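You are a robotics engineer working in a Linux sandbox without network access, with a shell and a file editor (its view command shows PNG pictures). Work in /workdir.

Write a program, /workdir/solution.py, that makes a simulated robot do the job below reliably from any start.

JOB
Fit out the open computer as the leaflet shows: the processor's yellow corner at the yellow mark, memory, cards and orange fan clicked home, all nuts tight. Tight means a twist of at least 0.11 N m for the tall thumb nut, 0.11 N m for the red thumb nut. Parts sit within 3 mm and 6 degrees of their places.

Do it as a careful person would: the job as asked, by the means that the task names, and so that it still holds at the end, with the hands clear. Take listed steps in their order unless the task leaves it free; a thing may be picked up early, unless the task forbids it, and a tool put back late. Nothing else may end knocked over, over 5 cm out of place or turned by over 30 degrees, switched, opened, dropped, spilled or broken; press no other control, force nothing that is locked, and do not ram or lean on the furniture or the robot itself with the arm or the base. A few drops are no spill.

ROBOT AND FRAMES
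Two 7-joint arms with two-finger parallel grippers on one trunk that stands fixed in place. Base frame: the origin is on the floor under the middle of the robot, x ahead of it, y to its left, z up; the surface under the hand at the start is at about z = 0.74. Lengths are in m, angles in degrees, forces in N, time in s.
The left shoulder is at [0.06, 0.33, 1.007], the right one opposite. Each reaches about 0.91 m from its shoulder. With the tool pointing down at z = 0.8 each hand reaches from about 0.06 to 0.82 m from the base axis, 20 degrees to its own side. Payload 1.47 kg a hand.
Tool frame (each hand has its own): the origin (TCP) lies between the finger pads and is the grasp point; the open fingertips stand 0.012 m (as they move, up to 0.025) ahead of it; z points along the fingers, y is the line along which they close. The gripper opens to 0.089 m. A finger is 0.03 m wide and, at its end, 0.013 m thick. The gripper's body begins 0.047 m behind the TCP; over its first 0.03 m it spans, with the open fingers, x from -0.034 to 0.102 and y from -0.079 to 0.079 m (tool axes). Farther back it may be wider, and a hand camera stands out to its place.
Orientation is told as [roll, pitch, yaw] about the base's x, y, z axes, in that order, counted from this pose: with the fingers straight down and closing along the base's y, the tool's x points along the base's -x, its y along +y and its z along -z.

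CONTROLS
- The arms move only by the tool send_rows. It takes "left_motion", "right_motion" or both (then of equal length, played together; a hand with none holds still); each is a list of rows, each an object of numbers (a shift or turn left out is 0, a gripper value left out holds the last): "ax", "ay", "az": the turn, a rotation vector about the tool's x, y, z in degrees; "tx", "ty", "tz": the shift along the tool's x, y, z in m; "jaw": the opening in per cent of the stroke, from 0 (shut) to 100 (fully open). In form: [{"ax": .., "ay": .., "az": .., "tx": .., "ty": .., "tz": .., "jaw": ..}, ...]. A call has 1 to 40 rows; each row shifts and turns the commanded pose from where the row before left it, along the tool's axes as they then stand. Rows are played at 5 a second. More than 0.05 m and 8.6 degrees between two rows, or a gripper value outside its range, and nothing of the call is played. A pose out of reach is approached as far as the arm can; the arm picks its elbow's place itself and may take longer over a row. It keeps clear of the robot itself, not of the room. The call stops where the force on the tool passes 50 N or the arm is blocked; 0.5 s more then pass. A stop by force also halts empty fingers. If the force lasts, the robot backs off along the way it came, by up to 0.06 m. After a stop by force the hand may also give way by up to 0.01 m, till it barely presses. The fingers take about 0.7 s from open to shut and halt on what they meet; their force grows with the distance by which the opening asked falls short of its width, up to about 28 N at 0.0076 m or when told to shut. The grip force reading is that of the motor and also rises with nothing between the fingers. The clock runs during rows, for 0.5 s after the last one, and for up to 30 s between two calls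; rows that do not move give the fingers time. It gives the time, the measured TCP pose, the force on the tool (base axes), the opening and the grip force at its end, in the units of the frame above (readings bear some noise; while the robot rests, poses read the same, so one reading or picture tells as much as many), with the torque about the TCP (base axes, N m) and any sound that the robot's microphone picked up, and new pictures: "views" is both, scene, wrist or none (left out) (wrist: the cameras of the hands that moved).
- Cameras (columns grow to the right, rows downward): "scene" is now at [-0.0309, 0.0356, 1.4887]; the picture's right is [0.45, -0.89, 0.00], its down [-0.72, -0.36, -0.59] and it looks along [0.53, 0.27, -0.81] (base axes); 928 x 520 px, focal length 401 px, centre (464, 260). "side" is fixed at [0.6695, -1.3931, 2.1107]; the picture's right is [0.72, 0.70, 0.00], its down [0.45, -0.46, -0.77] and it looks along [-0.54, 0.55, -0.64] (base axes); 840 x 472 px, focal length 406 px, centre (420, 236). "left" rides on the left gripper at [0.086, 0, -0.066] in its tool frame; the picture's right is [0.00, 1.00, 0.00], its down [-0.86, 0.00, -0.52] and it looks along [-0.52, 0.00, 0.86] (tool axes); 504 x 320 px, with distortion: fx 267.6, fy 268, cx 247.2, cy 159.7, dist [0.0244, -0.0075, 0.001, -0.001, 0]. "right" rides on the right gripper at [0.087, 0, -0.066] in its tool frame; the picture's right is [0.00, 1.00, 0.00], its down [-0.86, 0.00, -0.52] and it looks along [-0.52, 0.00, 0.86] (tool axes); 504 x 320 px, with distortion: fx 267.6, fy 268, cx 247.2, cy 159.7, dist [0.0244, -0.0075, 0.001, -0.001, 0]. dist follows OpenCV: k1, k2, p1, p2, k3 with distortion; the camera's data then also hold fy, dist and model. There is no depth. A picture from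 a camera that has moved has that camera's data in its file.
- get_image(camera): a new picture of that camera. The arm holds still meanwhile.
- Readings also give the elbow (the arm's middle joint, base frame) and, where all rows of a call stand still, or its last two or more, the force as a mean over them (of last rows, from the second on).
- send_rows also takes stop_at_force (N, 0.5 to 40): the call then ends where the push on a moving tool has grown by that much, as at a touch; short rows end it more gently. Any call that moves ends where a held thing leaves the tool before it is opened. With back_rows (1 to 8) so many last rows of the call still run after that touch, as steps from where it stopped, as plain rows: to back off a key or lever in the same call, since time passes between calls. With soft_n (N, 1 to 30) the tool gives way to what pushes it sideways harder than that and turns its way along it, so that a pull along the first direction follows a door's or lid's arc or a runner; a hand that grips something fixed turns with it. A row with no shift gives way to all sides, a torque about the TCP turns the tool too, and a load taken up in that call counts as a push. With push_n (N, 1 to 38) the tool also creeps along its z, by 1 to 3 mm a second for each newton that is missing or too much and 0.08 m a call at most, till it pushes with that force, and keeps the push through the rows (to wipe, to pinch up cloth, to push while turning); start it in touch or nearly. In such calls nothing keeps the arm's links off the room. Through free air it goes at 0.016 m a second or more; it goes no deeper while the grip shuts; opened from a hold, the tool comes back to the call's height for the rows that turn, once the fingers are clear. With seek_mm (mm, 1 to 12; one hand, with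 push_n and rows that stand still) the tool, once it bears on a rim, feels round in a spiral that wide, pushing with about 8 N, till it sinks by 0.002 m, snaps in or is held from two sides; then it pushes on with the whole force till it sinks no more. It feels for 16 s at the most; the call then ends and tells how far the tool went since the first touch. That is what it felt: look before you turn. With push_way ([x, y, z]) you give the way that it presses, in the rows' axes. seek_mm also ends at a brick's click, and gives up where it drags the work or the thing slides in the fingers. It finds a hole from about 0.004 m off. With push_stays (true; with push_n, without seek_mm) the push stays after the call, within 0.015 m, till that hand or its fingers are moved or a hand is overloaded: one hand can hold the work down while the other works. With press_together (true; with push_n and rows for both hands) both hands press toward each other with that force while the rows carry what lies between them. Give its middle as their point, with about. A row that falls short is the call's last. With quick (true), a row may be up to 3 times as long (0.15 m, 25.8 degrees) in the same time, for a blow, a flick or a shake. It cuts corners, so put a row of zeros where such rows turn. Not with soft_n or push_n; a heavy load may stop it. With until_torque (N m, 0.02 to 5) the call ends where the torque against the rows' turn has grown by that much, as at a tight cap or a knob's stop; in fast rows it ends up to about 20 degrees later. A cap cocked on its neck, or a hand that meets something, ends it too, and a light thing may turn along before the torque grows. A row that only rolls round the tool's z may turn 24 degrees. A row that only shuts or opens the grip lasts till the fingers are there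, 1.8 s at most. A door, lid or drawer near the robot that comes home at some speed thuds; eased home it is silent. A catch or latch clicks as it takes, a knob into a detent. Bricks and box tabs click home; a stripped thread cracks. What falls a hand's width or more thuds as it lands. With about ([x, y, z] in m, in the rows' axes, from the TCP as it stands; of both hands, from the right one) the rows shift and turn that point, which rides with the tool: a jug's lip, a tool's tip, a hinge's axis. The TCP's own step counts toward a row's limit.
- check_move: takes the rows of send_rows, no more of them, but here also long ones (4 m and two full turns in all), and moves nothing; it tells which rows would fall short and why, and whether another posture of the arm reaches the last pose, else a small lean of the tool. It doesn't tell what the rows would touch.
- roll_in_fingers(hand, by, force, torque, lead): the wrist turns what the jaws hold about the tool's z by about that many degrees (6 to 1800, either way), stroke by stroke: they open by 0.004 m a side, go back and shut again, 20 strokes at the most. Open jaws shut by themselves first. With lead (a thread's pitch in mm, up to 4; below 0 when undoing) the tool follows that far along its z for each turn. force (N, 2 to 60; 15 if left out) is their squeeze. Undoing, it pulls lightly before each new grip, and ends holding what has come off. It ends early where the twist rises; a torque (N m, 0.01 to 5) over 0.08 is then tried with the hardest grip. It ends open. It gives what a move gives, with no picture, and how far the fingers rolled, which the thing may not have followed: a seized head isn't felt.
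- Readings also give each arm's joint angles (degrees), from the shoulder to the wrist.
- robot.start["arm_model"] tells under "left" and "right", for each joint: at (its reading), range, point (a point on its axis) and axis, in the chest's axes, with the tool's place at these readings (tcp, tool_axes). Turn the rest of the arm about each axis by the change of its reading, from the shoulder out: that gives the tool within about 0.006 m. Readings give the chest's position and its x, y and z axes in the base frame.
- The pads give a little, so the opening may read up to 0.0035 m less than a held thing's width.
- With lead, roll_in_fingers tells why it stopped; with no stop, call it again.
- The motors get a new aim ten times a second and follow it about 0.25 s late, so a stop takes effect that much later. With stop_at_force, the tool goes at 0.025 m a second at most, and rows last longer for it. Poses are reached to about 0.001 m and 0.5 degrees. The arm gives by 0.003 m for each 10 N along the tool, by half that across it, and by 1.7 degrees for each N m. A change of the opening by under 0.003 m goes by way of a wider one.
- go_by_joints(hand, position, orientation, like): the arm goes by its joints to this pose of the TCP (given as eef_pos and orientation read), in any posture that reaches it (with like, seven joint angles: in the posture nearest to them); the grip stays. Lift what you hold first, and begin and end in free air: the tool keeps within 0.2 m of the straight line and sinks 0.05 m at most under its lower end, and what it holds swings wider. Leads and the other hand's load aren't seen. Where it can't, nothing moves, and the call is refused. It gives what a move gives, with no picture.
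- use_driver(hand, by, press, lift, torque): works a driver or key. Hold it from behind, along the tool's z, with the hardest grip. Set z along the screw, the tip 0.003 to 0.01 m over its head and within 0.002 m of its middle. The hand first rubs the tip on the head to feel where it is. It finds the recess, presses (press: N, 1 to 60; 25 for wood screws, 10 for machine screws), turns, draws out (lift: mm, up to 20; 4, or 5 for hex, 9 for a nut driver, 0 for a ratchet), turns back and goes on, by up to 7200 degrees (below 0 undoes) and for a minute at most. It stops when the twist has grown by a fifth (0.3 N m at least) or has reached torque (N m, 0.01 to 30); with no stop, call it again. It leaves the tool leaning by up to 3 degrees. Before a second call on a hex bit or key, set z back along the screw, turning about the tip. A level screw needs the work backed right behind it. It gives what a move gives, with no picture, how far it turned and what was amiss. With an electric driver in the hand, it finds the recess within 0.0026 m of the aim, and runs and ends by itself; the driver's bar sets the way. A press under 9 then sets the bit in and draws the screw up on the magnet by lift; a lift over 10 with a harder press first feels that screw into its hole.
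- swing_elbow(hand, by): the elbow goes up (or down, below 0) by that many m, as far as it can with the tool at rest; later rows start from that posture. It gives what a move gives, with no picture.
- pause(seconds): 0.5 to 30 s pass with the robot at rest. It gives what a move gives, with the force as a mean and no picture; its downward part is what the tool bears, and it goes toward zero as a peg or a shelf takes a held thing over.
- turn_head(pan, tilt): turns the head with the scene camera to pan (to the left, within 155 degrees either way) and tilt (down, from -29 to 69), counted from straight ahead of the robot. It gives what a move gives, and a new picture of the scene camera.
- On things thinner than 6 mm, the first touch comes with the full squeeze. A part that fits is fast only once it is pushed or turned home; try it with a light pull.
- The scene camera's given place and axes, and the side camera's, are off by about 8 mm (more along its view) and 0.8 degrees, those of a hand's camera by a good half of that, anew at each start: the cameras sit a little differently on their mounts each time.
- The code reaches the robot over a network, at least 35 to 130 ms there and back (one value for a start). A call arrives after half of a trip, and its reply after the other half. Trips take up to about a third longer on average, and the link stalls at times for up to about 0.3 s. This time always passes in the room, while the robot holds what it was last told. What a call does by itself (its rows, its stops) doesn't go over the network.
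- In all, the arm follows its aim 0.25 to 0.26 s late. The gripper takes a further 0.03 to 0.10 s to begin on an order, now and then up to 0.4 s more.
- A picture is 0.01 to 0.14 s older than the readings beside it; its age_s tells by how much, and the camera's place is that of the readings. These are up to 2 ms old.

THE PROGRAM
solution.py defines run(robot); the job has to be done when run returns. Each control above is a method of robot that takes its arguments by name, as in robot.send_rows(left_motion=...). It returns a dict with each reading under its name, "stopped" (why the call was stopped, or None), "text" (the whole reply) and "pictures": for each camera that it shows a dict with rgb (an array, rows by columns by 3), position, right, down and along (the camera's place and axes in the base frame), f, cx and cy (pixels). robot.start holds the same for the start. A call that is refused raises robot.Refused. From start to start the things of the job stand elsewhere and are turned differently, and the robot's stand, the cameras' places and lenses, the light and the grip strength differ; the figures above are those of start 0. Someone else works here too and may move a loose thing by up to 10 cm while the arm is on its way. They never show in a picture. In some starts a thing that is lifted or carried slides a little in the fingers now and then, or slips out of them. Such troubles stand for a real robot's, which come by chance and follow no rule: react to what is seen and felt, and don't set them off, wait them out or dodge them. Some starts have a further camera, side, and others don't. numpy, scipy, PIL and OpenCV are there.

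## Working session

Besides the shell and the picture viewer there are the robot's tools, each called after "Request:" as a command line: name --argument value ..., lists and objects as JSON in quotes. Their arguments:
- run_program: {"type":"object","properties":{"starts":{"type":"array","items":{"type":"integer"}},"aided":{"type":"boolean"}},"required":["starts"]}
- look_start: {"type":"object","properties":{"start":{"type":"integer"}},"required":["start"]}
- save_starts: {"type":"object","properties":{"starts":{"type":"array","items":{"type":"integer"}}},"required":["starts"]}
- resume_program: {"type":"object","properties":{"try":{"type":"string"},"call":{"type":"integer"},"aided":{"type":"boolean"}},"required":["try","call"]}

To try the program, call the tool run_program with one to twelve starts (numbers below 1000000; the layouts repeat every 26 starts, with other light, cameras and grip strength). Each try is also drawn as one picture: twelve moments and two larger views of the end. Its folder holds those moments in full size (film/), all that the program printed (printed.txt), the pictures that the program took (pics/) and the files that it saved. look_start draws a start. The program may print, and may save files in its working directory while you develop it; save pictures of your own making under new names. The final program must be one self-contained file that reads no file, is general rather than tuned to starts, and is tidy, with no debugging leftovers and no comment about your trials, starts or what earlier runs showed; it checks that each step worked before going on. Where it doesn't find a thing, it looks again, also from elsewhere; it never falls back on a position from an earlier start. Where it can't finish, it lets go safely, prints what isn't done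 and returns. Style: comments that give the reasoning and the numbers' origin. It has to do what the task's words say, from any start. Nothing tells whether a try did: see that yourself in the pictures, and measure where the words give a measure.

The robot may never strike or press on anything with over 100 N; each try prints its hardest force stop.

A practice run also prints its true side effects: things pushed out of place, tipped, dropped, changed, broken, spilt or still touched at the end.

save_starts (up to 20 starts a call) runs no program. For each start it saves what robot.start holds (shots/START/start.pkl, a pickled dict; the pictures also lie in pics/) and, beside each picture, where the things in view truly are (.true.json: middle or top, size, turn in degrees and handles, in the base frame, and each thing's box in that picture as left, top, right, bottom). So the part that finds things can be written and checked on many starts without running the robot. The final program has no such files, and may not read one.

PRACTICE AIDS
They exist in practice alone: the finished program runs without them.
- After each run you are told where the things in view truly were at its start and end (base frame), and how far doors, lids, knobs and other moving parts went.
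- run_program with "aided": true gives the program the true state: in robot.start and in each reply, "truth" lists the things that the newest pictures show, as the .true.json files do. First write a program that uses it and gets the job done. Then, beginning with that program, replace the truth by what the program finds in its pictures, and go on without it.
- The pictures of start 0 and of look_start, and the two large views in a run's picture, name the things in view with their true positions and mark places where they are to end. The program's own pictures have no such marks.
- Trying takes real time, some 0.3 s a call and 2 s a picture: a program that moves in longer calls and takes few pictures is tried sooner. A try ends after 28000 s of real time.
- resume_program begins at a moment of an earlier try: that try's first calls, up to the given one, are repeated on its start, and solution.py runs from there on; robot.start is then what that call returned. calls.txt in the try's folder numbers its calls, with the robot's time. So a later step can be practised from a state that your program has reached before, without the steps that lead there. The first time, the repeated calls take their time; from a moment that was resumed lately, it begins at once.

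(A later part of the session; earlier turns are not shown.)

```bash
cd /workdir && cat src/80_work.py
```

```text
# -------------------------------------------------------------------- working
NEAR = 45  # the last look at a part is taken this far back from the grip
TOUCH = 4  # N; the least push that the noise of the force reading does not fake
TIGHT = 0.16  # N m; the task asks for 0.11
PITCH = 0.8  # mm a turn, for both kinds of nut
MISHAPS = 12  # in one step, before the work is given up


class Worker:
    """Takes the parts home, one step of the leaflet after the other."""

    def __init__(self, robot):
        self.bench = Bench(robot)
        self.eyes = Eyes(self.bench)
        self.in_the_way = None  # a part that is only being moved aside
        self.tries = 0  # how often the part in the hand has been tried in its place with this grip

    def opening(self, tool, width, thing):
        """As wide as the things round about allow, for the gripper at this pose."""
        fixed = self.bench.obstacles(thing)
        room = {spare: gaps(tool[None], width + 2 * spare - 6, fixed)[0] for spare in (8, 6, 4.5, 3)[2 * thing.fast:]}
        return width + 2 * max(room, key=lambda spare: min(room[spare], 3, room[3] - 0.2))

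    def close_in(self, hand, thing, grip):
        """Bring the open fingers round the thing, with two looks on the way; returns whether they touched."""
        bench, views = self.bench, []
        goal = planned = bench.place(thing) @ grip['T']
        hand.jaw(grip['width'] + 9 if thing.hand else self.opening(goal, grip['width'], thing))
        gate = goal @ pose(-APART * Z) if thing.hand else bench.gate(hand, goal @ pose(-(NEAR + 20) * Z), -goal[:3, 2])
        bench.travel(hand, gate, goal, alone=not thing.hand)
        thing.sure = False
        for _ in range(2):
            views.append(self.eyes.look(hand))
            self.eyes.locate(thing, views)
            if KINDS[thing.model].round and not thing.hand:  # how a nut is spun does not show
                thing.T = thing.T @ spin(Z, turn_of(inverse(thing.T) @ planned @ inverse(grip['T']))[2])
            goal = bench.place(thing) @ grip['T']
            if norm((goal - planned)[:3, 3]) > 8 or norm(turn_of(inverse(goal) @ planned)) > 9:
                raise Mishap(f'the {thing.model.name} stands otherwise than it did')
            near = goal @ pose(-NEAR * Z)
            if norm((near - hand.meant)[:3, 3]) > 1.2 and hand.slide(near, TOUCH):
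                raise Mishap(f'the hand met something on its way to the {thing.model.name}')
        # Under a thin part that lies flat, and where the table is near, the fingertips feel their way down.
        shut, now = (fingers(width).at(goal).corners()[..., 2].min() for width in (grip['width'], hand.width))
        feel = not thing.hand and (shut < TABLE + 4 or grip['thin'] and np.abs(thing.T[2, :3]).max() > 0.998)
        deeper = min(shut - TABLE, 4) + now - shut + 3.5 if feel else 1.5 * (grip['thin'] and not thing.hand)
        touched = hand.slide(goal @ pose(deeper * Z), TOUCH, step=2.5)
        if touched and (inverse(goal) @ hand.tool)[2, 3] < -4.5:
            raise Mishap(f'the fingers met something before they were round the {thing.model.name}')
        return touched

    def take(self, hand, thing, grip):
        """Grip a thing that lies somewhere or that the other hand holds."""
        bench, giver = self.bench, thing.hand
        thing.failed.append((hand, grip))
        touched = self.close_in(hand, thing, grip)
        opening = hand.width
        if touched and grip['thin']:  # the tips stay down on what bears the part while they shut
            hand.send([{}, {}, {'jaw': 0}, {}, {}, {}, {}], **hand.pushing(3, hand.aim[:3, 2]))
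        else:
            hand.jaw(0)
        # The pads give by up to 3.5 mm, and on the processor they end on its lid, which is 5 mm narrower.
        if not -3.5 - 3.5 * (thing.model is PROCESSOR) < hand.width - grip['width'] < 3:
            hand.jaw(opening)
            raise Mishap(f'the fingers did not shut on the {thing.model.name} as they should')
        T = inverse(grip['T'])
        T = shifted(T, (inverse(hand.tool) @ bench.place(thing) - T)[:3, 3] * (1, 0, 1))
        if giver:
            giver.load = None
        hand.hold(thing, grip, T)
        thing.failed.pop()
        # A nut that comes from the other hand may sit askew and would start cocked; from the table it is plumb.
        thing.sure, self.tries = True, 3 * bool(giver and KINDS[thing.model].round)
        if giver:
            giver.jaw(giver.width + 7)
        bench.rise(giver or hand)

    def release(self, hand):
        """Let go and back off; returns the thing."""
        thing = hand.let_go()
        hand.jaw(self.opening(hand.tool, hand.width, thing))
        if hand.slide(hand.aim @ pose(-NEAR * Z), 8, step=5):
            raise Mishap(f'the fingers caught on something as they left the {thing.model.name}')
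        return thing

    def put_down(self, hand, part):
        bench, thing = self.bench, hand.load
        goal = part @ inverse(thing.T)
        bench.travel(hand, bench.gate(hand, goal, Z), goal)
        # A load may have slid down in the fingers by up to 10 mm, and then touches that much sooner.
        if not hand.slide(shifted(goal, 20 * Z), TOUCH):
            hand.slide(shifted(goal, -5 * Z), TOUCH, 1.5)
        if hand.tool[2, 3] > goal[2, 3] + 12:
            bench.bumps.append(thing.model.solids.at(bench.place(thing)))
            thing.sure = False
            raise Mishap(f'the {thing.model.name} met something on its way down')
        self.release(hand)
        thing.T, thing.failed = at_rest(thing), []
        bench.rise(hand)

    def insert(self, hand, home):
        """Put the load into its place, given in the case's frame."""
        bench, thing = self.bench, hand.load
        kind, views = KINDS[thing.model], []
        self.tries += 1
        if kind.round:  # a nut is turned back first, so that the wrist has room to start it
            joints, strain = hand.arm.postures((bench.case.T @ home @ inverse(thing.T))[None])
            home = home @ spin(Z, hand.arm.roll_sign * joints[0, strain.argmin(), 6] + 120)

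        def goal(height):
            return shifted(bench.case.T @ home @ inverse(thing.T), height * Z)

        def left_to_go():
            return (hand.tool - goal(0))[2, 3]

        def seated():
            return hand.heard('snap') if kind.clicks else left_to_go() < max(kind.fall + 4, 0.6 * kind.depth)

        bench.travel(hand, bench.gate(hand, goal(kind.depth + 30), Z), goal(0))
        for height in (20, 12):  # leaves room for a load that has slid down in the fingers
            views.append(self.eyes.look(hand))
            self.eyes.locate(bench.case, views)
            above = goal((hand.meant - goal(0))[2, 3])
            thing.sure = False  # if it does not go in now, it may have slid
            if (norm((above - hand.meant)[:3, 3]) > 2 and hand.slide(above, TOUCH)) or hand.slide(goal(kind.depth + height), TOUCH):
                raise Mishap(f'the {thing.model.name} met something above its place')
        hand.slide(goal(-1.5), TOUCH, step=1 + kind.depth / 25)
        smoothly = True
        if kind.round:
            self.start_nut(hand, goal(kind.depth))
        else:
            if not (kind.clicks and seated()):
                hand.send([{}] * 8, soft_n=2, **hand.pushing(kind.push))
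            smoothly = seated() and left_to_go() < 3
            if not seated():
                hand.send([{}] * 3, seek_mm=4, **hand.pushing(kind.push))
                if not seated():
                    raise Mishap(f'the {thing.model.name} did not go in')
                hand.send([{}] * 6, soft_n=1, **hand.pushing(3))  # the fingers give way till they no longer press sideways
        thing.fast = kind.round or kind.clicks
        self.release(hand)
        views = [self.eyes.look(hand)]
        bench.rise(hand)
        share = self.eyes.locate_seated(thing, views + [self.eyes.look(hand)], home @ pose((kind.depth - 1) * kind.round * Z))
        # Two views from above cannot tell a processor that rides on its socket's rim from one that is in.
        plain = share > 0.3 if thing.fast else smoothly and share > 0.5 and thing.model is not PROCESSOR
        thing.sure = plain and self.is_home(thing, home)

    def start_nut(self, hand, on_stud):
        """Give the nut its first turns without letting go; a light pull then shows whether it has caught."""
        nut = hand.load
        if self.tries > 1:
            hand.send([{}] * 3, seek_mm=3, **hand.pushing(6))
        if abs((hand.tool - on_stud)[2, 3]) > 4:
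            raise Mishap(f'the {nut.model.name} is not on its stud')
        path = hand.aim @ nut.T @ spin(Z, np.linspace(0, -240, 31)[1:]) @ inverse(nut.T)
        hand.follow(path, **hand.pushing(3))
        height = hand.tool[2, 3]
        hand.send([{}] * 6, **hand.pushing(3, Z))
        if hand.tool[2, 3] > height + 3.5:
            raise Mishap(f'the {nut.model.name} did not catch its thread')

    def reach_nut(self, nut):
        """Put the open fingers round a nut on its stud, with the wrist in the middle of its range."""
        grips = KINDS[nut.model].grips
        grips = grips[grips['T'][:, 2, 2] < -0.999]
        nut.T = levelled(nut)
        hand = min(self.bench.hands, key=lambda h: h.arm.excess(nut.T @ grips['T'][0])[0] > -20)
        grip = grips[np.abs(hand.arm.postures(nut.T @ grips['T'])[0][:, 0, 6]).argmin()]
        self.close_in(hand, nut, grip)
        return hand, grip

    def roll(self, hand, grip, nut, home, turns, torque, until):
        """Roll a nut down, or with `turns` below 0 up, till the robot says `until`; returns whether it did."""
        sign = np.sign(turns)
        for _ in range(int(abs(turns) / 2.5)):
            hand.call('roll_in_fingers', hand=hand.name, by=int(900 * sign), force=20, torque=torque, lead=float(PITCH * sign))
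            if hand.heard(until):
                return True
            if hand.heard('hold nothing'):
                raise Mishap(f'the {nut.model.name} is not between the fingers')
            # The tool drifts by a mm or two in each call: back onto the nut's axis, as it is now rolled.
            height = self.miss(nut, home)[0][2]
            nut.T = shifted(nut.T, (np.clip(height - 2.5 * PITCH * sign, 0, KINDS[nut.model].depth) - height) * Z)
            hand.go(frame(-Z, unit(hand.tool[:3, 1] * (1, 1, 0)), (nut.T @ grip['T'])[:3, 3]), hand.joints)
        return False

    def screw(self, nut, home, turns):
        """Run a started nut down by so many turns, or until it is tight; returns whether it is tight and home."""
        hand, grip = self.reach_nut(nut)
        tight = self.roll(hand, grip, nut, home, turns, TIGHT, 'rose to the torque')
        nut.seat = inverse(self.bench.case.T) @ nut.T
        self.bench.rise(hand)
        self.eyes.locate_nut(nut, [self.eyes.look(hand)], home)
        return tight and self.miss(nut, home)[0][2] < 3

    def unscrew(self, nut, home):
        """Take off a nut that is cocked or turns idly; the hand is left holding it."""
        hand, grip = self.reach_nut(nut)
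        nut.seat, nut.sure = None, False
        if self.roll(hand, grip, nut, home, -15, 3 * TIGHT, 'has come off'):
            hand.hold(nut, grip, inverse(grip['T']))
            nut.sure, self.tries = True, 2  # it may sit askew, so it is better put down and gripped anew
        self.bench.rise(hand)

    def miss(self, thing, home):
        """How far a part is from its place, in mm (case axes) and in degrees."""
        kind = KINDS[thing.model]
        errors = inverse(self.bench.case.T @ home @ kind.turns) @ thing.T
        turn = angle(errors[0, :3, 2], Z) if kind.round else norm(turn_of(errors)).min()
        return (inverse(self.bench.case.T) @ thing.T - home)[:3, 3], turn

    def is_home(self, thing, home):
        """The task allows 3 mm and 6 degrees; a click or a thread that tightens is surer than a picture.

        The processor must lie flat, or the heat sink will not.
        """
        kind, (shift, turn) = KINDS[thing.model], self.miss(thing, home)
        shift[2] = max(shift[2] - kind.depth * kind.round, 0)
        if kind.clicks or kind.round:
            return (thing.fast or kind.round) and norm(shift) < 4.5 and turn < 8
        return norm(shift) < 2.7 and turn < 5.5 and (thing.model is not PROCESSOR or turn < 3 and shift[2] < 1.3)

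    def press(self, thing, home):
        """With shut fingertips, press a part that is nearly home until it clicks, or rub it round till it drops in."""
        bench, kind = self.bench, KINDS[thing.model]
        top = apply(thing.T, thing.model.skin[thing.model.normal[:, 2] > 0.9])
        top = np.append(top[:, :2].mean(0), top[:, 2].max())
        tools = shifted(spin(Z, range(0, 360, 30)) @ DOWN, top + fingertip(0) * Z)
        grips = np.array([(T, 0, 0, False) for T in inverse(thing.T) @ tools], GRIP)
        costs = ease(thing.T, grips, bench.obstacles(thing), bench.hands) + [[0], [OTHER_HAND]]
        h, g = np.unravel_index(costs.argmin(), costs.shape)
        hand, goal, thing.sure = bench.hands[h], tools[g], False
        hand.jaw(0)
        bench.travel(hand, bench.gate(hand, goal, Z), goal)
        if not hand.slide(shifted(goal, 8 * Z), TOUCH):
            hand.slide(shifted(goal, -8 * Z), TOUCH, 1.5)
        toward = -bench.case.T[:3, :2] @ self.miss(thing, home)[0][:2]
        circles = 2 * spin(Z, np.arange(24) * 30)[:, :3, 0] + np.outer(np.minimum(np.arange(24) / 6, 1), toward)
        hand.follow(shifted(np.tile(hand.aim, (24, 1, 1)), circles * (not kind.clicks)), **hand.pushing(kind.push))
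        # A part that takes the whole push at the height of its seat without a click has clicked before.
        thing.fast = kind.clicks and (hand.heard('snap') or self.miss(thing, home)[0][2] < 1)
        bench.rise(hand)

    def carry_on(self, hand, plan):
        """Do the cheapest thing with the part in the hand."""
        bench, thing = self.bench, hand.load
        if thing.model is not plan.model or thing is self.in_the_way:
            cost, part = Plan(bench, thing.model, dict(STEPS)[thing.model]).spot(hand, aside=True)
            self.in_the_way = None
        else:
            inserts = plan.insert_costs(grip_of(hand))[bench.hands.index(hand), :, 0] + FAILED * self.tries
            cost, part = plan.spot(hand) if inserts.min() > plan.regrip.min() else (np.inf, None)
            if min(inserts.min(), cost) > plan.hand_over + 4:
                plan.allow_handover()
                price, meeting, grip = plan.meeting(hand)
                if price < min(inserts.min(), cost):
                    plan.hand_over += 8  # so that it is not passed to and fro
                    plan.iterate()
                    goal = meeting @ inverse(thing.T)
                    bench.travel(hand, goal, goal @ pose(-APART * Z))
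                    return self.take(bench.other(hand), thing, grip)
                cost, part = plan.spot(hand)
            if inserts.min() < cost:
                return self.insert(hand, plan.home @ plan.kind.turns[inserts.argmin()])
        if part is None:
            cost, part = plan.spot(hand, aside=True)
        if part is None:
            raise Mishap(f'there is no place to put the {thing.model.name}')
        self.put_down(hand, part)
        plan.put_down += 3 * (thing.model is plan.model)  # nor put down and taken up for ever
        plan.iterate()

    def fetch(self, plan):
        """Take the part of the planned kind that is easiest to get, or else what lies in its way."""
        bench = self.bench
        things = [t for t in bench.things if t.model is plan.model and t.seat is None]
        found = [t for t in things if t.T is not None]
        if not found:
            return self.eyes.inspect(things[0])
        picks = [(*plan.pick(t), t) for t in found]
        if min(pick[0] for pick in picks) > plan.hand_over + 4:
            plan.allow_handover()
            picks = [(*plan.pick(t), t) for t in found]
        cost, hand, grip, thing = min(picks, key=lambda pick: pick[0] + 20 * len(self.lying_on(pick[3])))
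        if not thing.sure:
            return self.eyes.inspect(thing)
        others = self.lying_on(thing)
        if not others and cost > plan.hand_over + 20:
            loose = [t for t in bench.known if t.model.loose and t.seat is None and t is not thing]
            others = [t for t in loose if norm((t.T - thing.T)[:3, 3]) < 220 and plan.pick(thing, t)[0] < cost - 12]
        for other in others:
            if not other.sure:
                return self.eyes.inspect(other)
            price, helper, hold = Plan(bench, other.model, dict(STEPS)[other.model]).pick(other, aside=True)
            if np.isfinite(price):
                self.in_the_way = other
                return self.take(helper, other, hold)
        if not np.isfinite(cost):
            thing.sure = False
            raise Mishap(f'there is no way to grip the {thing.model.name}')
        self.take(hand, thing, grip)

    def lying_on(self, thing):
        """The loose things that it would carry along if it were lifted."""
        return [t for t in self.bench.known if t.model.loose and t.seat is None and t is not thing and clearance(
            thing.model.solids, shifted(thing.T, 5 * Z), t.model.solids.at(t.T), 100 * Z)[0] < -2.5]

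    def recover(self):
        """Get both hands up; a load that will not come along is left where it is."""
        for hand in sorted(self.bench.hands, key=lambda h: h.load is not None):
            try:
                self.bench.rise(hand)
            except Mishap:
                if hand.load:
                    hand.let_go()
                    hand.jaw(hand.width + 6)
                hand.slide(self.bench.gate(hand, hand.aim, Z), 25)

    def near_home(self, model, home):
        """The part of this model that is in that place, or nearly so."""
        for thing in self.bench.known:
            if thing.model is model and not thing.hand:
                shift, turn = self.miss(thing, home)
                if norm(shift) < 10 and turn < 15:
                    return thing

    def fit_part(self, model, home):
        """Look, plan, act and check until a part of this model is in that place; returns the part."""
        bench, mishaps, pressed, self.in_the_way = self.bench, 0, 0, None
        plan = Plan(bench, model, home)
        for _ in range(5 * MISHAPS):
            holder = next((hand for hand in bench.hands if hand.load), None)
            try:
                if not bench.case.sure:
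                    self.eyes.inspect(bench.case)
                    bench.carry_seated()
                    plan.refresh()
                    continue
                there = self.near_home(model, home)
                if holder and not holder.load.sure:
                    self.eyes.inspect_held(holder)
                elif holder:
                    self.carry_on(holder, plan)
                elif there and there.seat is not None:
                    return there
                elif there and not there.sure:
                    self.eyes.inspect_seated(there, home)
                elif there and self.is_home(there, home):
                    there.seat = inverse(bench.case.T) @ there.T
                    return there
                elif there and pressed < 2 and not plan.kind.round:
                    pressed += 1
                    self.press(there, home)
                elif there and plan.kind.round:
                    self.unscrew(there, home)
                else:
                    pressed = 0
                    self.fetch(plan)
            except Mishap as mishap:
                print(f'{model.name}: {mishap}')
                self.recover()
                if (mishaps := mishaps + 1) == MISHAPS:
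                    break
                if bench.case.T is not None:
                    plan.refresh()
        raise Mishap(f'the {model.name} could not be put in')

    def fasten(self, model, home, turns=12.5):
        """Start a nut and run it down: by a few turns, or until it is tight."""
        for attempt in range(8):
            nut = self.fit_part(model, home)
            try:
                if attempt % 3 == 2:
                    self.unscrew(nut, home)
                elif self.screw(nut, home, turns) or turns < 10:
                    return
                else:
                    raise Mishap('it is not tight in its place')
            except Mishap as mishap:
                print(f'{model.name}: {mishap}')
                nut.seat, nut.sure = None, False
                self.recover()
        raise Mishap(f'a {model.name} could not be tightened')

    def do(self, step):
        """One nut alone would tilt what it holds, so the first of a pair stops short of tight.

        Tightening either may ease the other, so both are tried again once the second is down.
        """
        model, home = STEPS[step]
        if not KINDS[model].round:
            self.fit_part(model, home)
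        elif STEPS[step - 1][0] is not model:
            self.fasten(model, home, 5)
        else:
            for place in (home, STEPS[step - 1][1], home):
                self.fasten(model, place)

    def stand_clear(self):
        """Put down whatever is still in a hand, and take the hands away."""
        for hand in sorted(self.bench.hands, key=lambda h: h.load is None):
            for _ in range(3):
                try:
                    if hand.load:
                        plan = Plan(self.bench, hand.load.model, dict(STEPS)[hand.load.model])
                        self.in_the_way = hand.load
                        self.carry_on(hand, plan)
                    self.bench.park(hand)
                    break
                except Mishap:
                    self.recover()


def run(robot):
    worker, done = Worker(robot), 0
    try:
        worker.eyes.survey()
        for done in range(len(STEPS)):
            worker.do(done)
        print('All parts are in their places and all nuts are tight.')
    except Mishap as mishap:
        print(f'Stopped because {mishap}. Not done:', ', '.join(model.name for model, _ in STEPS[done:]))
    worker.stand_clear()
```

```bash
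cd /workdir && cat src/70_plan.py src/55_parts.py
```

```text
# ------------------------------------------------------------------- planning
# Costs are in points; one point is about as bad as 30 degrees of lean or a gap of only 2 mm.
PUT_DOWN, OTHER_HAND, FAILED = 6, 1, 4


def gaps(tools, width, fixed):
    """The room for a gripper that comes and goes open along its axis, and shut straight up.

    Moves are guarded, so the last 3 mm along the fingers need not be free.
    """
    tools = tools @ pose(-3 * Z)
    return np.minimum(clearance(gripper(width + 6), tools, fixed, -150 * tools[:, :3, 2], 8),
                      clearance(gripper(width), tools, fixed, 150 * Z, 8))


def ease(parts, grips, fixed, hands=(), lean=58):
    """The cost of taking or leaving a part at these poses by these grips: for each hand, or for any."""
    tools = parts @ grips['T']
    shape, widths = tools.shape[:-2], np.broadcast_to(grips['width'], tools.shape[:-2]).ravel()
    lever = norm((tools @ pose(15 * Z) - parts)[..., :2, 3]).ravel()
    tools = tools.reshape(-1, 4, 4)
    tilt = angle(tools[:, :3, 2], -Z)
    cost = np.where(tilt < lean + 7, (tilt / 30) ** 2 + lever / 25, np.inf)
    reach = [np.maximum(hand.arm.excess(tools)[0], hand.arm.excess(shifted(tools, 35 * Z))[0]) < 0 for hand in hands]
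    for width in np.unique(widths):
        some = np.flatnonzero(np.isfinite(cost) & (widths == width) & (np.any(reach, 0) if hands else True))
        gap = gaps(tools[some], width, fixed)
        cost[some] += np.where(gap < -0.5, np.inf, np.interp(gap, (0, 2, 6), (4, 1, 0)))
    costs = np.where(reach, cost, np.inf) if hands else cost[None]
    for hand, cost in zip(hands, costs):
        some = np.flatnonzero(np.isfinite(cost))
        if len(some):
            T = tools[some]
            ends = [hand.arm.within_reach(end) for end in (shifted(T, 120 * Z), T @ pose(-150 * Z))]
            joints, strain = hand.arm.course(T, *ends)
            wrists = hand.arm.links(joints[:, 0])[:, 5]
            cost[some] += np.where(clearance(hand.arm.limbs[5], wrists, fixed, -200 * T[:, :3, 2], 8) < 8, np.inf, strain.min(1))
    return costs.reshape(len(costs), *shape)


def ease_down(parts, grips, fixed, hands=()):
    """As ease, for putting a part down; if need be it may drop the last 6 mm."""
    cost = ease(shifted(parts, Z), grips, fixed, hands)
    return cost if np.isfinite(cost).all() else np.minimum(cost, 5 + ease(shifted(parts, 7 * Z), grips, fixed, hands))


def apart(grip, grips):
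    """The cost of a second hand taking the part by each of the grips while the first has it by `grip`."""
    gap = np.full(len(grips), -1.0)
    for width in np.unique(grips['width']):
        some = np.flatnonzero((grips['width'] == width) & (angle(grips['T'][:, :3, 2], grip['T'][:3, 2]) > 55))
        gap[some] = clearance(gripper(width + 9), grips['T'][some], gripper(grip['width'] + 7).at(grip['T']), enough=8)
    return np.where(gap < 1, np.inf, np.interp(gap, (1, 3, 8), (4, 1.5, 0)))


def grip_of(hand):
    """The grip by which the hand has its load: the planned one, unless the load has plainly slid."""
    grip, slid = hand.grip[None].copy(), hand.load.T @ hand.grip['T']
    if norm(slid[:3, 3]) > 4 or norm(turn_of(slid)) > 7:
        grip['T'] = inverse(hand.load.T)
    return grip


class Plan:
    """What it costs to get a part to its home from each grip of each hand, by value iteration.

    From a grip, the part can be put in, put down on the table to be gripped anew, or handed over.
    """

    def __init__(self, bench, model, home):
        self.bench, self.model, self.kind, self.home = bench, model, KINDS[model], home
        self.grips = self.kind.grips
        self.put_down = PUT_DOWN
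        self.hand_over = 6 + 400 / model.radius  # the smaller the part, the less room there is for two grippers
        self.rests = self.rest_costs(self.grips)
        self.refresh()

    def refresh(self):
        self.inserts = self.insert_costs(self.grips).min(1)
        self.iterate()

    def insert_costs(self, grips):
        """By hand, by the turn in which the part goes in, and by grip."""
        bench = self.bench
        fixed = bench.obstacles(*(t for t in bench.known if t.model.loose and t.seat is None and t.model is self.model))
        height = -2.5 if self.kind.clicks else self.kind.fall  # for a click the last 3 mm must be free as well
        homes = shifted(bench.case.T @ self.home @ self.kind.turns, height * Z)
        return ease(homes[:, None], grips, fixed, bench.hands, self.kind.lean)

    def rest_costs(self, grips):
        """By the side on which the part lies on a bare table, and by grip."""
        return ease_down(self.kind.rests[:, None], grips, FLOOR)[0]

    def iterate(self):
        fresh = self.grips['cost'] + np.array([[0], [OTHER_HAND]])
        self.onward = fresh + self.inserts  # for each hand that has just taken each grip
        for _ in range(3):
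            self.regrip = self.put_down + (self.rests + self.onward.min(0)).min(1, keepdims=True)
            value = np.minimum(self.inserts, (self.rests + self.regrip).min(0))
            if self.kind.pairs is not None:
                value = np.minimum(value, self.hand_over + (self.kind.pairs + self.onward[::-1, None]).min(2))
            self.onward = fresh + value

    def allow_handover(self):
        """The table of all pairs of grips takes seconds, so it is only made when it is needed."""
        if self.kind.pairs is None:
            self.kind.pairs = np.array([apart(grip, self.grips) for grip in self.grips], np.float32)
            self.iterate()

    def doubts(self, thing):
        """Extra cost for each hand's grips that are like ones which have failed on this thing."""
        cost = np.zeros(self.onward.shape)
        for hand, grip in thing.failed:
            unlike = np.min([norm((self.grips['T'] - T)[:, :3].reshape(-1, 12) * np.tile([1, 1, 1, 0.03], 3))
                             for T in grip['T'] @ spin(Z, (0, 180))], 0)
            cost[self.bench.hands.index(hand)] += FAILED * np.exp(-(unlike / 0.4) ** 2)
        return cost

    def pick(self, thing, *without, aside=False):
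        """The cheapest cost, hand and grip to take the thing: to go home, or only to be put `aside`."""
        bench = self.bench
        onward = self.doubts(thing) + (self.grips['cost'] + self.rests.min(0) if aside else self.onward)
        some = np.flatnonzero(np.isfinite(onward.min(0)))
        grips = np.tile(self.grips[some], (6 if self.kind.round else 1, 1))  # a nut can be gripped at any spin
        grips['T'] = spin(Z, 5 * np.arange(len(grips))[:, None]) @ grips['T']
        cost = onward[:, None, some] + ease(thing.T, grips, bench.obstacles(thing, *without), bench.hands)
        h, *g = np.unravel_index(cost.argmin(), cost.shape)
        return cost.min(), bench.hands[h], grips[tuple(g)]

    def spot(self, hand, aside=False):
        """The cost and pose of the best place on the table to put the hand's load down."""
        bench, grip = self.bench, grip_of(hand)
        costs = self.rest_costs(grip)[:, 0] + (0 if aside else self.regrip[:, 0])
        best = np.inf, None
        fixed = Solids.join([bench.obstacles(), *bench.bumps])
        grid = floor_grid(bench.x + (50, -50), bench.y + (50, -50), 25).reshape(-1, 3) * (1, 1, 0)
        for r in np.argsort(costs)[:3]:
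            if costs[r] >= best[0] - 2:
                break
            parts = (pose(grid)[:, None] @ spin(Z, range(0, 360, 30)) @ self.kind.rests[r]).reshape(-1, 4, 4)
            parts = parts[hand.arm.excess(parts @ grip['T'])[0] < -5]
            corners = apply(parts, self.model.corners)[..., :2]
            edge = np.minimum(corners - (bench.x[0], bench.y[0]), (bench.x[1], bench.y[1]) - corners).min((1, 2))
            room = clearance(self.model.solids, parts, fixed[fixed.corners()[..., 2].max(1) > TABLE + 1], 100 * Z, 50)
            cost = (self.put_down + np.interp(room, (7, 15, 50), (99, 1.5, 0)) + np.interp(edge, (10, 20, 70), (99, 1.5, 0))
                    + norm((parts - hand.tool)[:, :2, 3]) / 600)
            # What it costs to go on from there is bounded by reach alone, and the most promising are worked out.
            onward = np.zeros(self.onward.shape) if aside else self.onward
            some = np.argsort(self.rests[r] + onward.min(0))[:40]
            tools = parts[:, None] @ self.grips['T'][some]
            bound = cost + np.min([np.where(h.arm.excess(tools)[0] < -5, (self.rests[r] + o)[some], 50).min(1)
                                   for h, o in zip(bench.hands, onward)], 0) + self.rest_costs(grip)[r, 0]
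            for few in np.array_split(np.argsort(bound)[:1500], 25):
                if not len(few) or bound[few[0]] > min(best[0] - 1, 90):
                    break
                total = cost[few] + ease_down(parts[few], grip, fixed, [hand])[0]
                few, total = few[total < best[0]], total[total < best[0]]
                total += (ease(parts[few, None], self.grips[some], fixed, bench.hands) + onward[:, None, some]).min((0, 2))
                if len(few) and total.min() < min(best[0], 90):
                    best = total.min(), parts[few[total.argmin()]]
        return best

    def meeting(self, giver):
        """The cost of handing the load over, the pose of the part for it, and the taker's grip.

        The tools point at each other across the robot's y axis, over the table and not high above it.
        """
        bench, held, taker = self.bench, grip_of(giver)[0], self.bench.other(giver)
        costs = self.hand_over + apart(held, self.grips) + (self.onward + self.doubts(giver.load))[bench.hands.index(taker)]
        fixed = Solids.join([CLUTTER, bench.obstacles()])
        spots = pose([(max(bench.x[0] + 130, 440), y, HIGH + z) for y in (20, 120) for z in (70, 130)])
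        turns = (spots[:, None, None] @ spin(Z, (0, 30, -30))[:, None] @ spin(Y, range(0, 360, 30))).reshape(-1, 4, 4)
        best = np.inf, None, None
        for g in np.argsort(costs)[:12]:
            if costs[g] >= best[0] - 1.5:
                break
            grip = self.grips[g]
            across = unit(grip['T'][:3, 2] - held['T'][:3, 2]) * (1 if giver is bench.left else -1)
            parts = turns @ inverse(frame(unit(np.cross(across, (0.36, 0.48, 0.8))), across))
            cost, arms = costs[g] + (parts[:, 2, 3] - HIGH) / 200, []
            for hand, G in ((giver, held), (taker, grip)):
                tools = parts @ G['T']
                joints, strain = hand.arm.course(tools, tools @ pose(-APART * Z))
                cost += strain.min(1) + (1 + tools[:, 2, 2]) + 99 * (hand.arm.excess(tools)[0] > 0)
                cost += 99 * (clearance(gripper(G['width']), tools, fixed, -APART * tools[:, :3, 2]) < 12)
                arms.append([(hand.arm, q) for q in joints[range(len(parts)), strain.argmin(1)]])
            for k in np.argsort(cost)[:10]:
                one, two = (arm.solids(q) for arm, q in (a[k] for a in arms))
                if cost[k] < min(best[0], 90) and clearance(one, np.eye(4), two)[0] > 20:
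                    best = cost[k], parts[k], grip
        return best
# ------------------------------------------------------------- handling parts
# A grip is the tool's pose in a part's frame.  One on a block under 7 mm high is `thin`:
# there the fingertips feel for what bears the part.
GRIP = np.dtype([('T', float, (4, 4)), ('width', float), ('cost', float), ('thin', bool)])
PAD = np.array([(x, 0, z) for x in np.arange(-14, 15, 2) for z in np.arange(-29, 0, 2)])  # from the tip


def pinch(model, across, sides, x, y, z, depths=(9, 14, 22, 32), spins=(0,)):
    """Grips that close along `across` on this block of the model and come in from its `sides`."""
    block = box(ANY, x, y, z)
    half, middle = block.half[0], block.T[0, :3, 3]
    width, grips = 2 * half @ np.abs(across), []
    for side in sides:
        along = np.cross(across, side)
        deep, long = 2 * half @ np.abs(side), half @ np.abs(along)
        offsets = (0,) if long < 12 or deep < 5 else np.array([0, -1, 1]) * (8 if long < 28 else long - 16)
        for depth, lean, offset, sign in itertools.product(
                set(np.minimum(depths, deep - (1.5 if deep < 7 else 3))), np.radians(range(-60, 61, 15)), offsets, (1, -1)):
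            tip = frame(along * np.sin(lean) - side * np.cos(lean), sign * across,
                        middle + side * (deep / 2 - depth + 14 * abs(np.sin(lean))))
            pad = apply(tip, PAD) - middle
            pad = pad[pad @ side < deep / 2]
            shift = along * (offset - np.mean(pad @ along))
            area = 4 * np.sum(np.abs((pad + shift) @ along) < long)
            cost = 60 / np.sqrt(area) + abs(offset) / 50 + abs(lean) / 2  # a wide patch holds best
            grips.append((shifted(tip, shift) @ pose(-fingertip(width) * Z), width, cost, deep < 7))
    grips = np.array(grips, GRIP)
    grips = grips[clearance(gripper(width + 1), grips['T'], model.solids, -60 * grips['T'][:, :3, 2]) > 0.15]
    grips, count = np.tile(grips, len(spins)), len(grips)
    grips['T'] = spin(Z, np.repeat(spins, count)) @ grips['T']
    return grips


class Kind:
    """How one kind of part is handled.

    pinches  the arguments of pinch() for each block that can be gripped
    rests    its axes that may point up when it is put down on the table
    depth    how far it sinks into its place, in mm
    push     the force that seats it, in N; with `clicks`, until it clicks
    fall     from how far above its seat it may be let go, in mm
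    lean     the most that the tool may lean while putting it in, in degrees
    turns    the turns about z under which it fits its place alike
    twins    other turns under which it looks and fits alike
    """

    def __init__(self, model, pinches, rests, depth, push=6, clicks=False, fall=1.5, lean=45, turns=(0, 180), twins=()):
        self.grips = np.concatenate([pinch(model, *arguments) for arguments in pinches])
        self.grips['cost'] -= self.grips['cost'].min()
        self.depth, self.push, self.clicks, self.fall, self.lean = depth, push, clicks, fall, lean
        self.turns, self.twins = spin(Z, turns), pose(turn=[0 * Z, *twins])
        self.rests = np.array([at_rest(Thing(model, inverse(frame(up, np.roll(up, 2))))) for up in rests])
        self.round = len(turns) > 4
        self.pairs = None  # the cost of a handover from each grip to each other one, once it is needed


AXES = (Z, -Z, X, -X, Y, -Y)
ABOUT_Y, ROUND = AXES[:4], range(0, 180, 30)
KINDS = {model: Kind(model, *arguments, **more) for model, arguments, more in (
    (PROCESSOR, ([(across, (Z, -Z), 19, 19, 2.25) for across in (X, Y)], (Z, -Z), 4),
     dict(push=3, fall=4, lean=0, turns=(0,))),
    (SINK, ([(across, (Z, -Z), 27, 27, (-11, 17.6), (14, 22)) for across in (X, Y)]
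            + [(X, (Y, -Y), 27, 27, (-11, 17.6), (14,))], (Z, -Z, Y, -Y), 8.5), dict(lean=30)),
    (TALL_NUT, ([(Y, (Z, X, -X), 8.7, 8.7, (7, 23), (22,), ROUND), (Y, (-Z,), 5.1, 5.1, (-23.5, -1), (22,), ROUND)],
                (Z, X), 6), dict(lean=0, turns=range(0, 360, 30))),
    (RED_NUT, ([(Y, (Z,), 10.5, 10.5, (-4.5, 9.5), (22,), ROUND), (Y, (-Z,), 10.5, 10.5, (-10, 9.5), (22,), ROUND),
                (Y, (X, -X), 10.5, 10.5, (2, 9.5), (22,), ROUND)], (Z, -Z, X), 6), dict(lean=0, turns=range(0, 360, 30))),
    (TOP_FAN, ([(across, (Z, -Z), 29.7, 29.7, 9.4, (14,)) for across in (X, Y)], AXES, 5),
     dict(push=15, clicks=True, lean=30, turns=(0, 90, 180, 270))),
    (MEMORY, ([(X, (Z,), 3.1, 46, (-9, 16.5), (14, 20)), (X, (-Z, Y, -Y), 3.1, 66.2, (-9, 16.5), (14, 20)),
               (Z, (X, -X), 3.1, 66.2, 16.5)], (X, -X), 4),
     dict(push=15, clicks=True, lean=30)),
    (NETWORK, ([(Y, (Z, -Z, X), (-1.9, 24), (-1.6, 6.4), (-2.4, 23.3), (14, 22)),
                (X, (-Y,), (-36.5, 24), (-1.6, 4.8), (-2.4, 23.3)), (X, (Y,), 36.5, (-4, 6.4), 24),
                (Z, (Y,), (2, 23.2), (-4, 6.4), (-32, 28)), (Z, (Y,), (-26, -8), (-4, 6.4), (-24.6, 28))], (Y, -Y), 4), dict(push=15, clicks=True, turns=(0,))),
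    (GRAPHICS, ([(Y, (Z, -Z, X), (-42, 52), (-8.4, 6.4), (-20, 24.6), (14, 22, 32)),
                 (Z, (-Y,), (-42, 52), (-8.3, 4.8), (-20, 24.6), (14,)),
                 (Z, (Y,), (-33.9, 49.1), (-6, 6.4), (-32, 27.7)), (Z, (Y,), (-62, -44), (-6, 6.4), (-24.6, 27.7))], (Y, -Y), 4), dict(push=15, clicks=True, turns=(0,))),
    (CASE_FAN, ([(X, (Z, Y, -Y), 12.4, 29.5, 29.6, (14, 22, 32)), (Y, (Z, X, -X), 12.4, 29.5, 29.6, (14, 22))], AXES, 20),
     dict(fall=3, twins=(90 * X, 180 * X, -90 * X))),
    (DISK, ([(Y, ABOUT_Y, 50, 4.75, 35, (14, 22, 32)), (Z, (Y, -Y), 50, 4.75, 35)], (Y, -Y), 25), dict(fall=9)),
    (BAR, ([(X, (Z, -Z), 9, 60, 5.05), (Z, (X, -X), 9, 40, 5.05, (14,))], ABOUT_Y, 16), dict(fall=3, twins=(180 * X,))),
    (SUPPLY, ([(Y, ABOUT_Y, 74.8, 20.05, 41, (22, 32, 42)), (Z, (Y, -Y), 74.8, 20.05, 41, (32,))], AXES, 17), dict(fall=3)))}

# The leaflet's steps: each part with the place of its middle in the case's frame.  Of the disks
# the middle one goes first, while there is still room for the fingers on both sides of it.
STEPS = [(model, pose(home)) for model, home in (
    (PROCESSOR, (*SOCKET, 17)), (SINK, (*SOCKET, 37)), (TALL_NUT, (-31, 7.6, 50)), (TALL_NUT, (-131, 7.6, 50)),
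    (TOP_FAN, (*SOCKET, 60.5)), (MEMORY, (-1.7, 7.6, 31)), (MEMORY, (22.3, 7.6, 31)),
    (NETWORK, (-124.7, -118.4, 46)), (GRAPHICS, (-88.5, -74.3, 46)),
    (CASE_FAN, (121.3, -16.4, 37)), (CASE_FAN, (121.3, -92.9, 37)),
    (DISK, (94.3, 69.7, 42)), (DISK, (94.3, 45.7, 42)), (DISK, (94.3, 93.7, 42)), (BAR, (66.3, 69.7, 82)),
    (RED_NUT, (66.3, 21.5, 97)), (RED_NUT, (66.3, 117.9, 97)), (SUPPLY, (-80.8, 102, 48)))]
```

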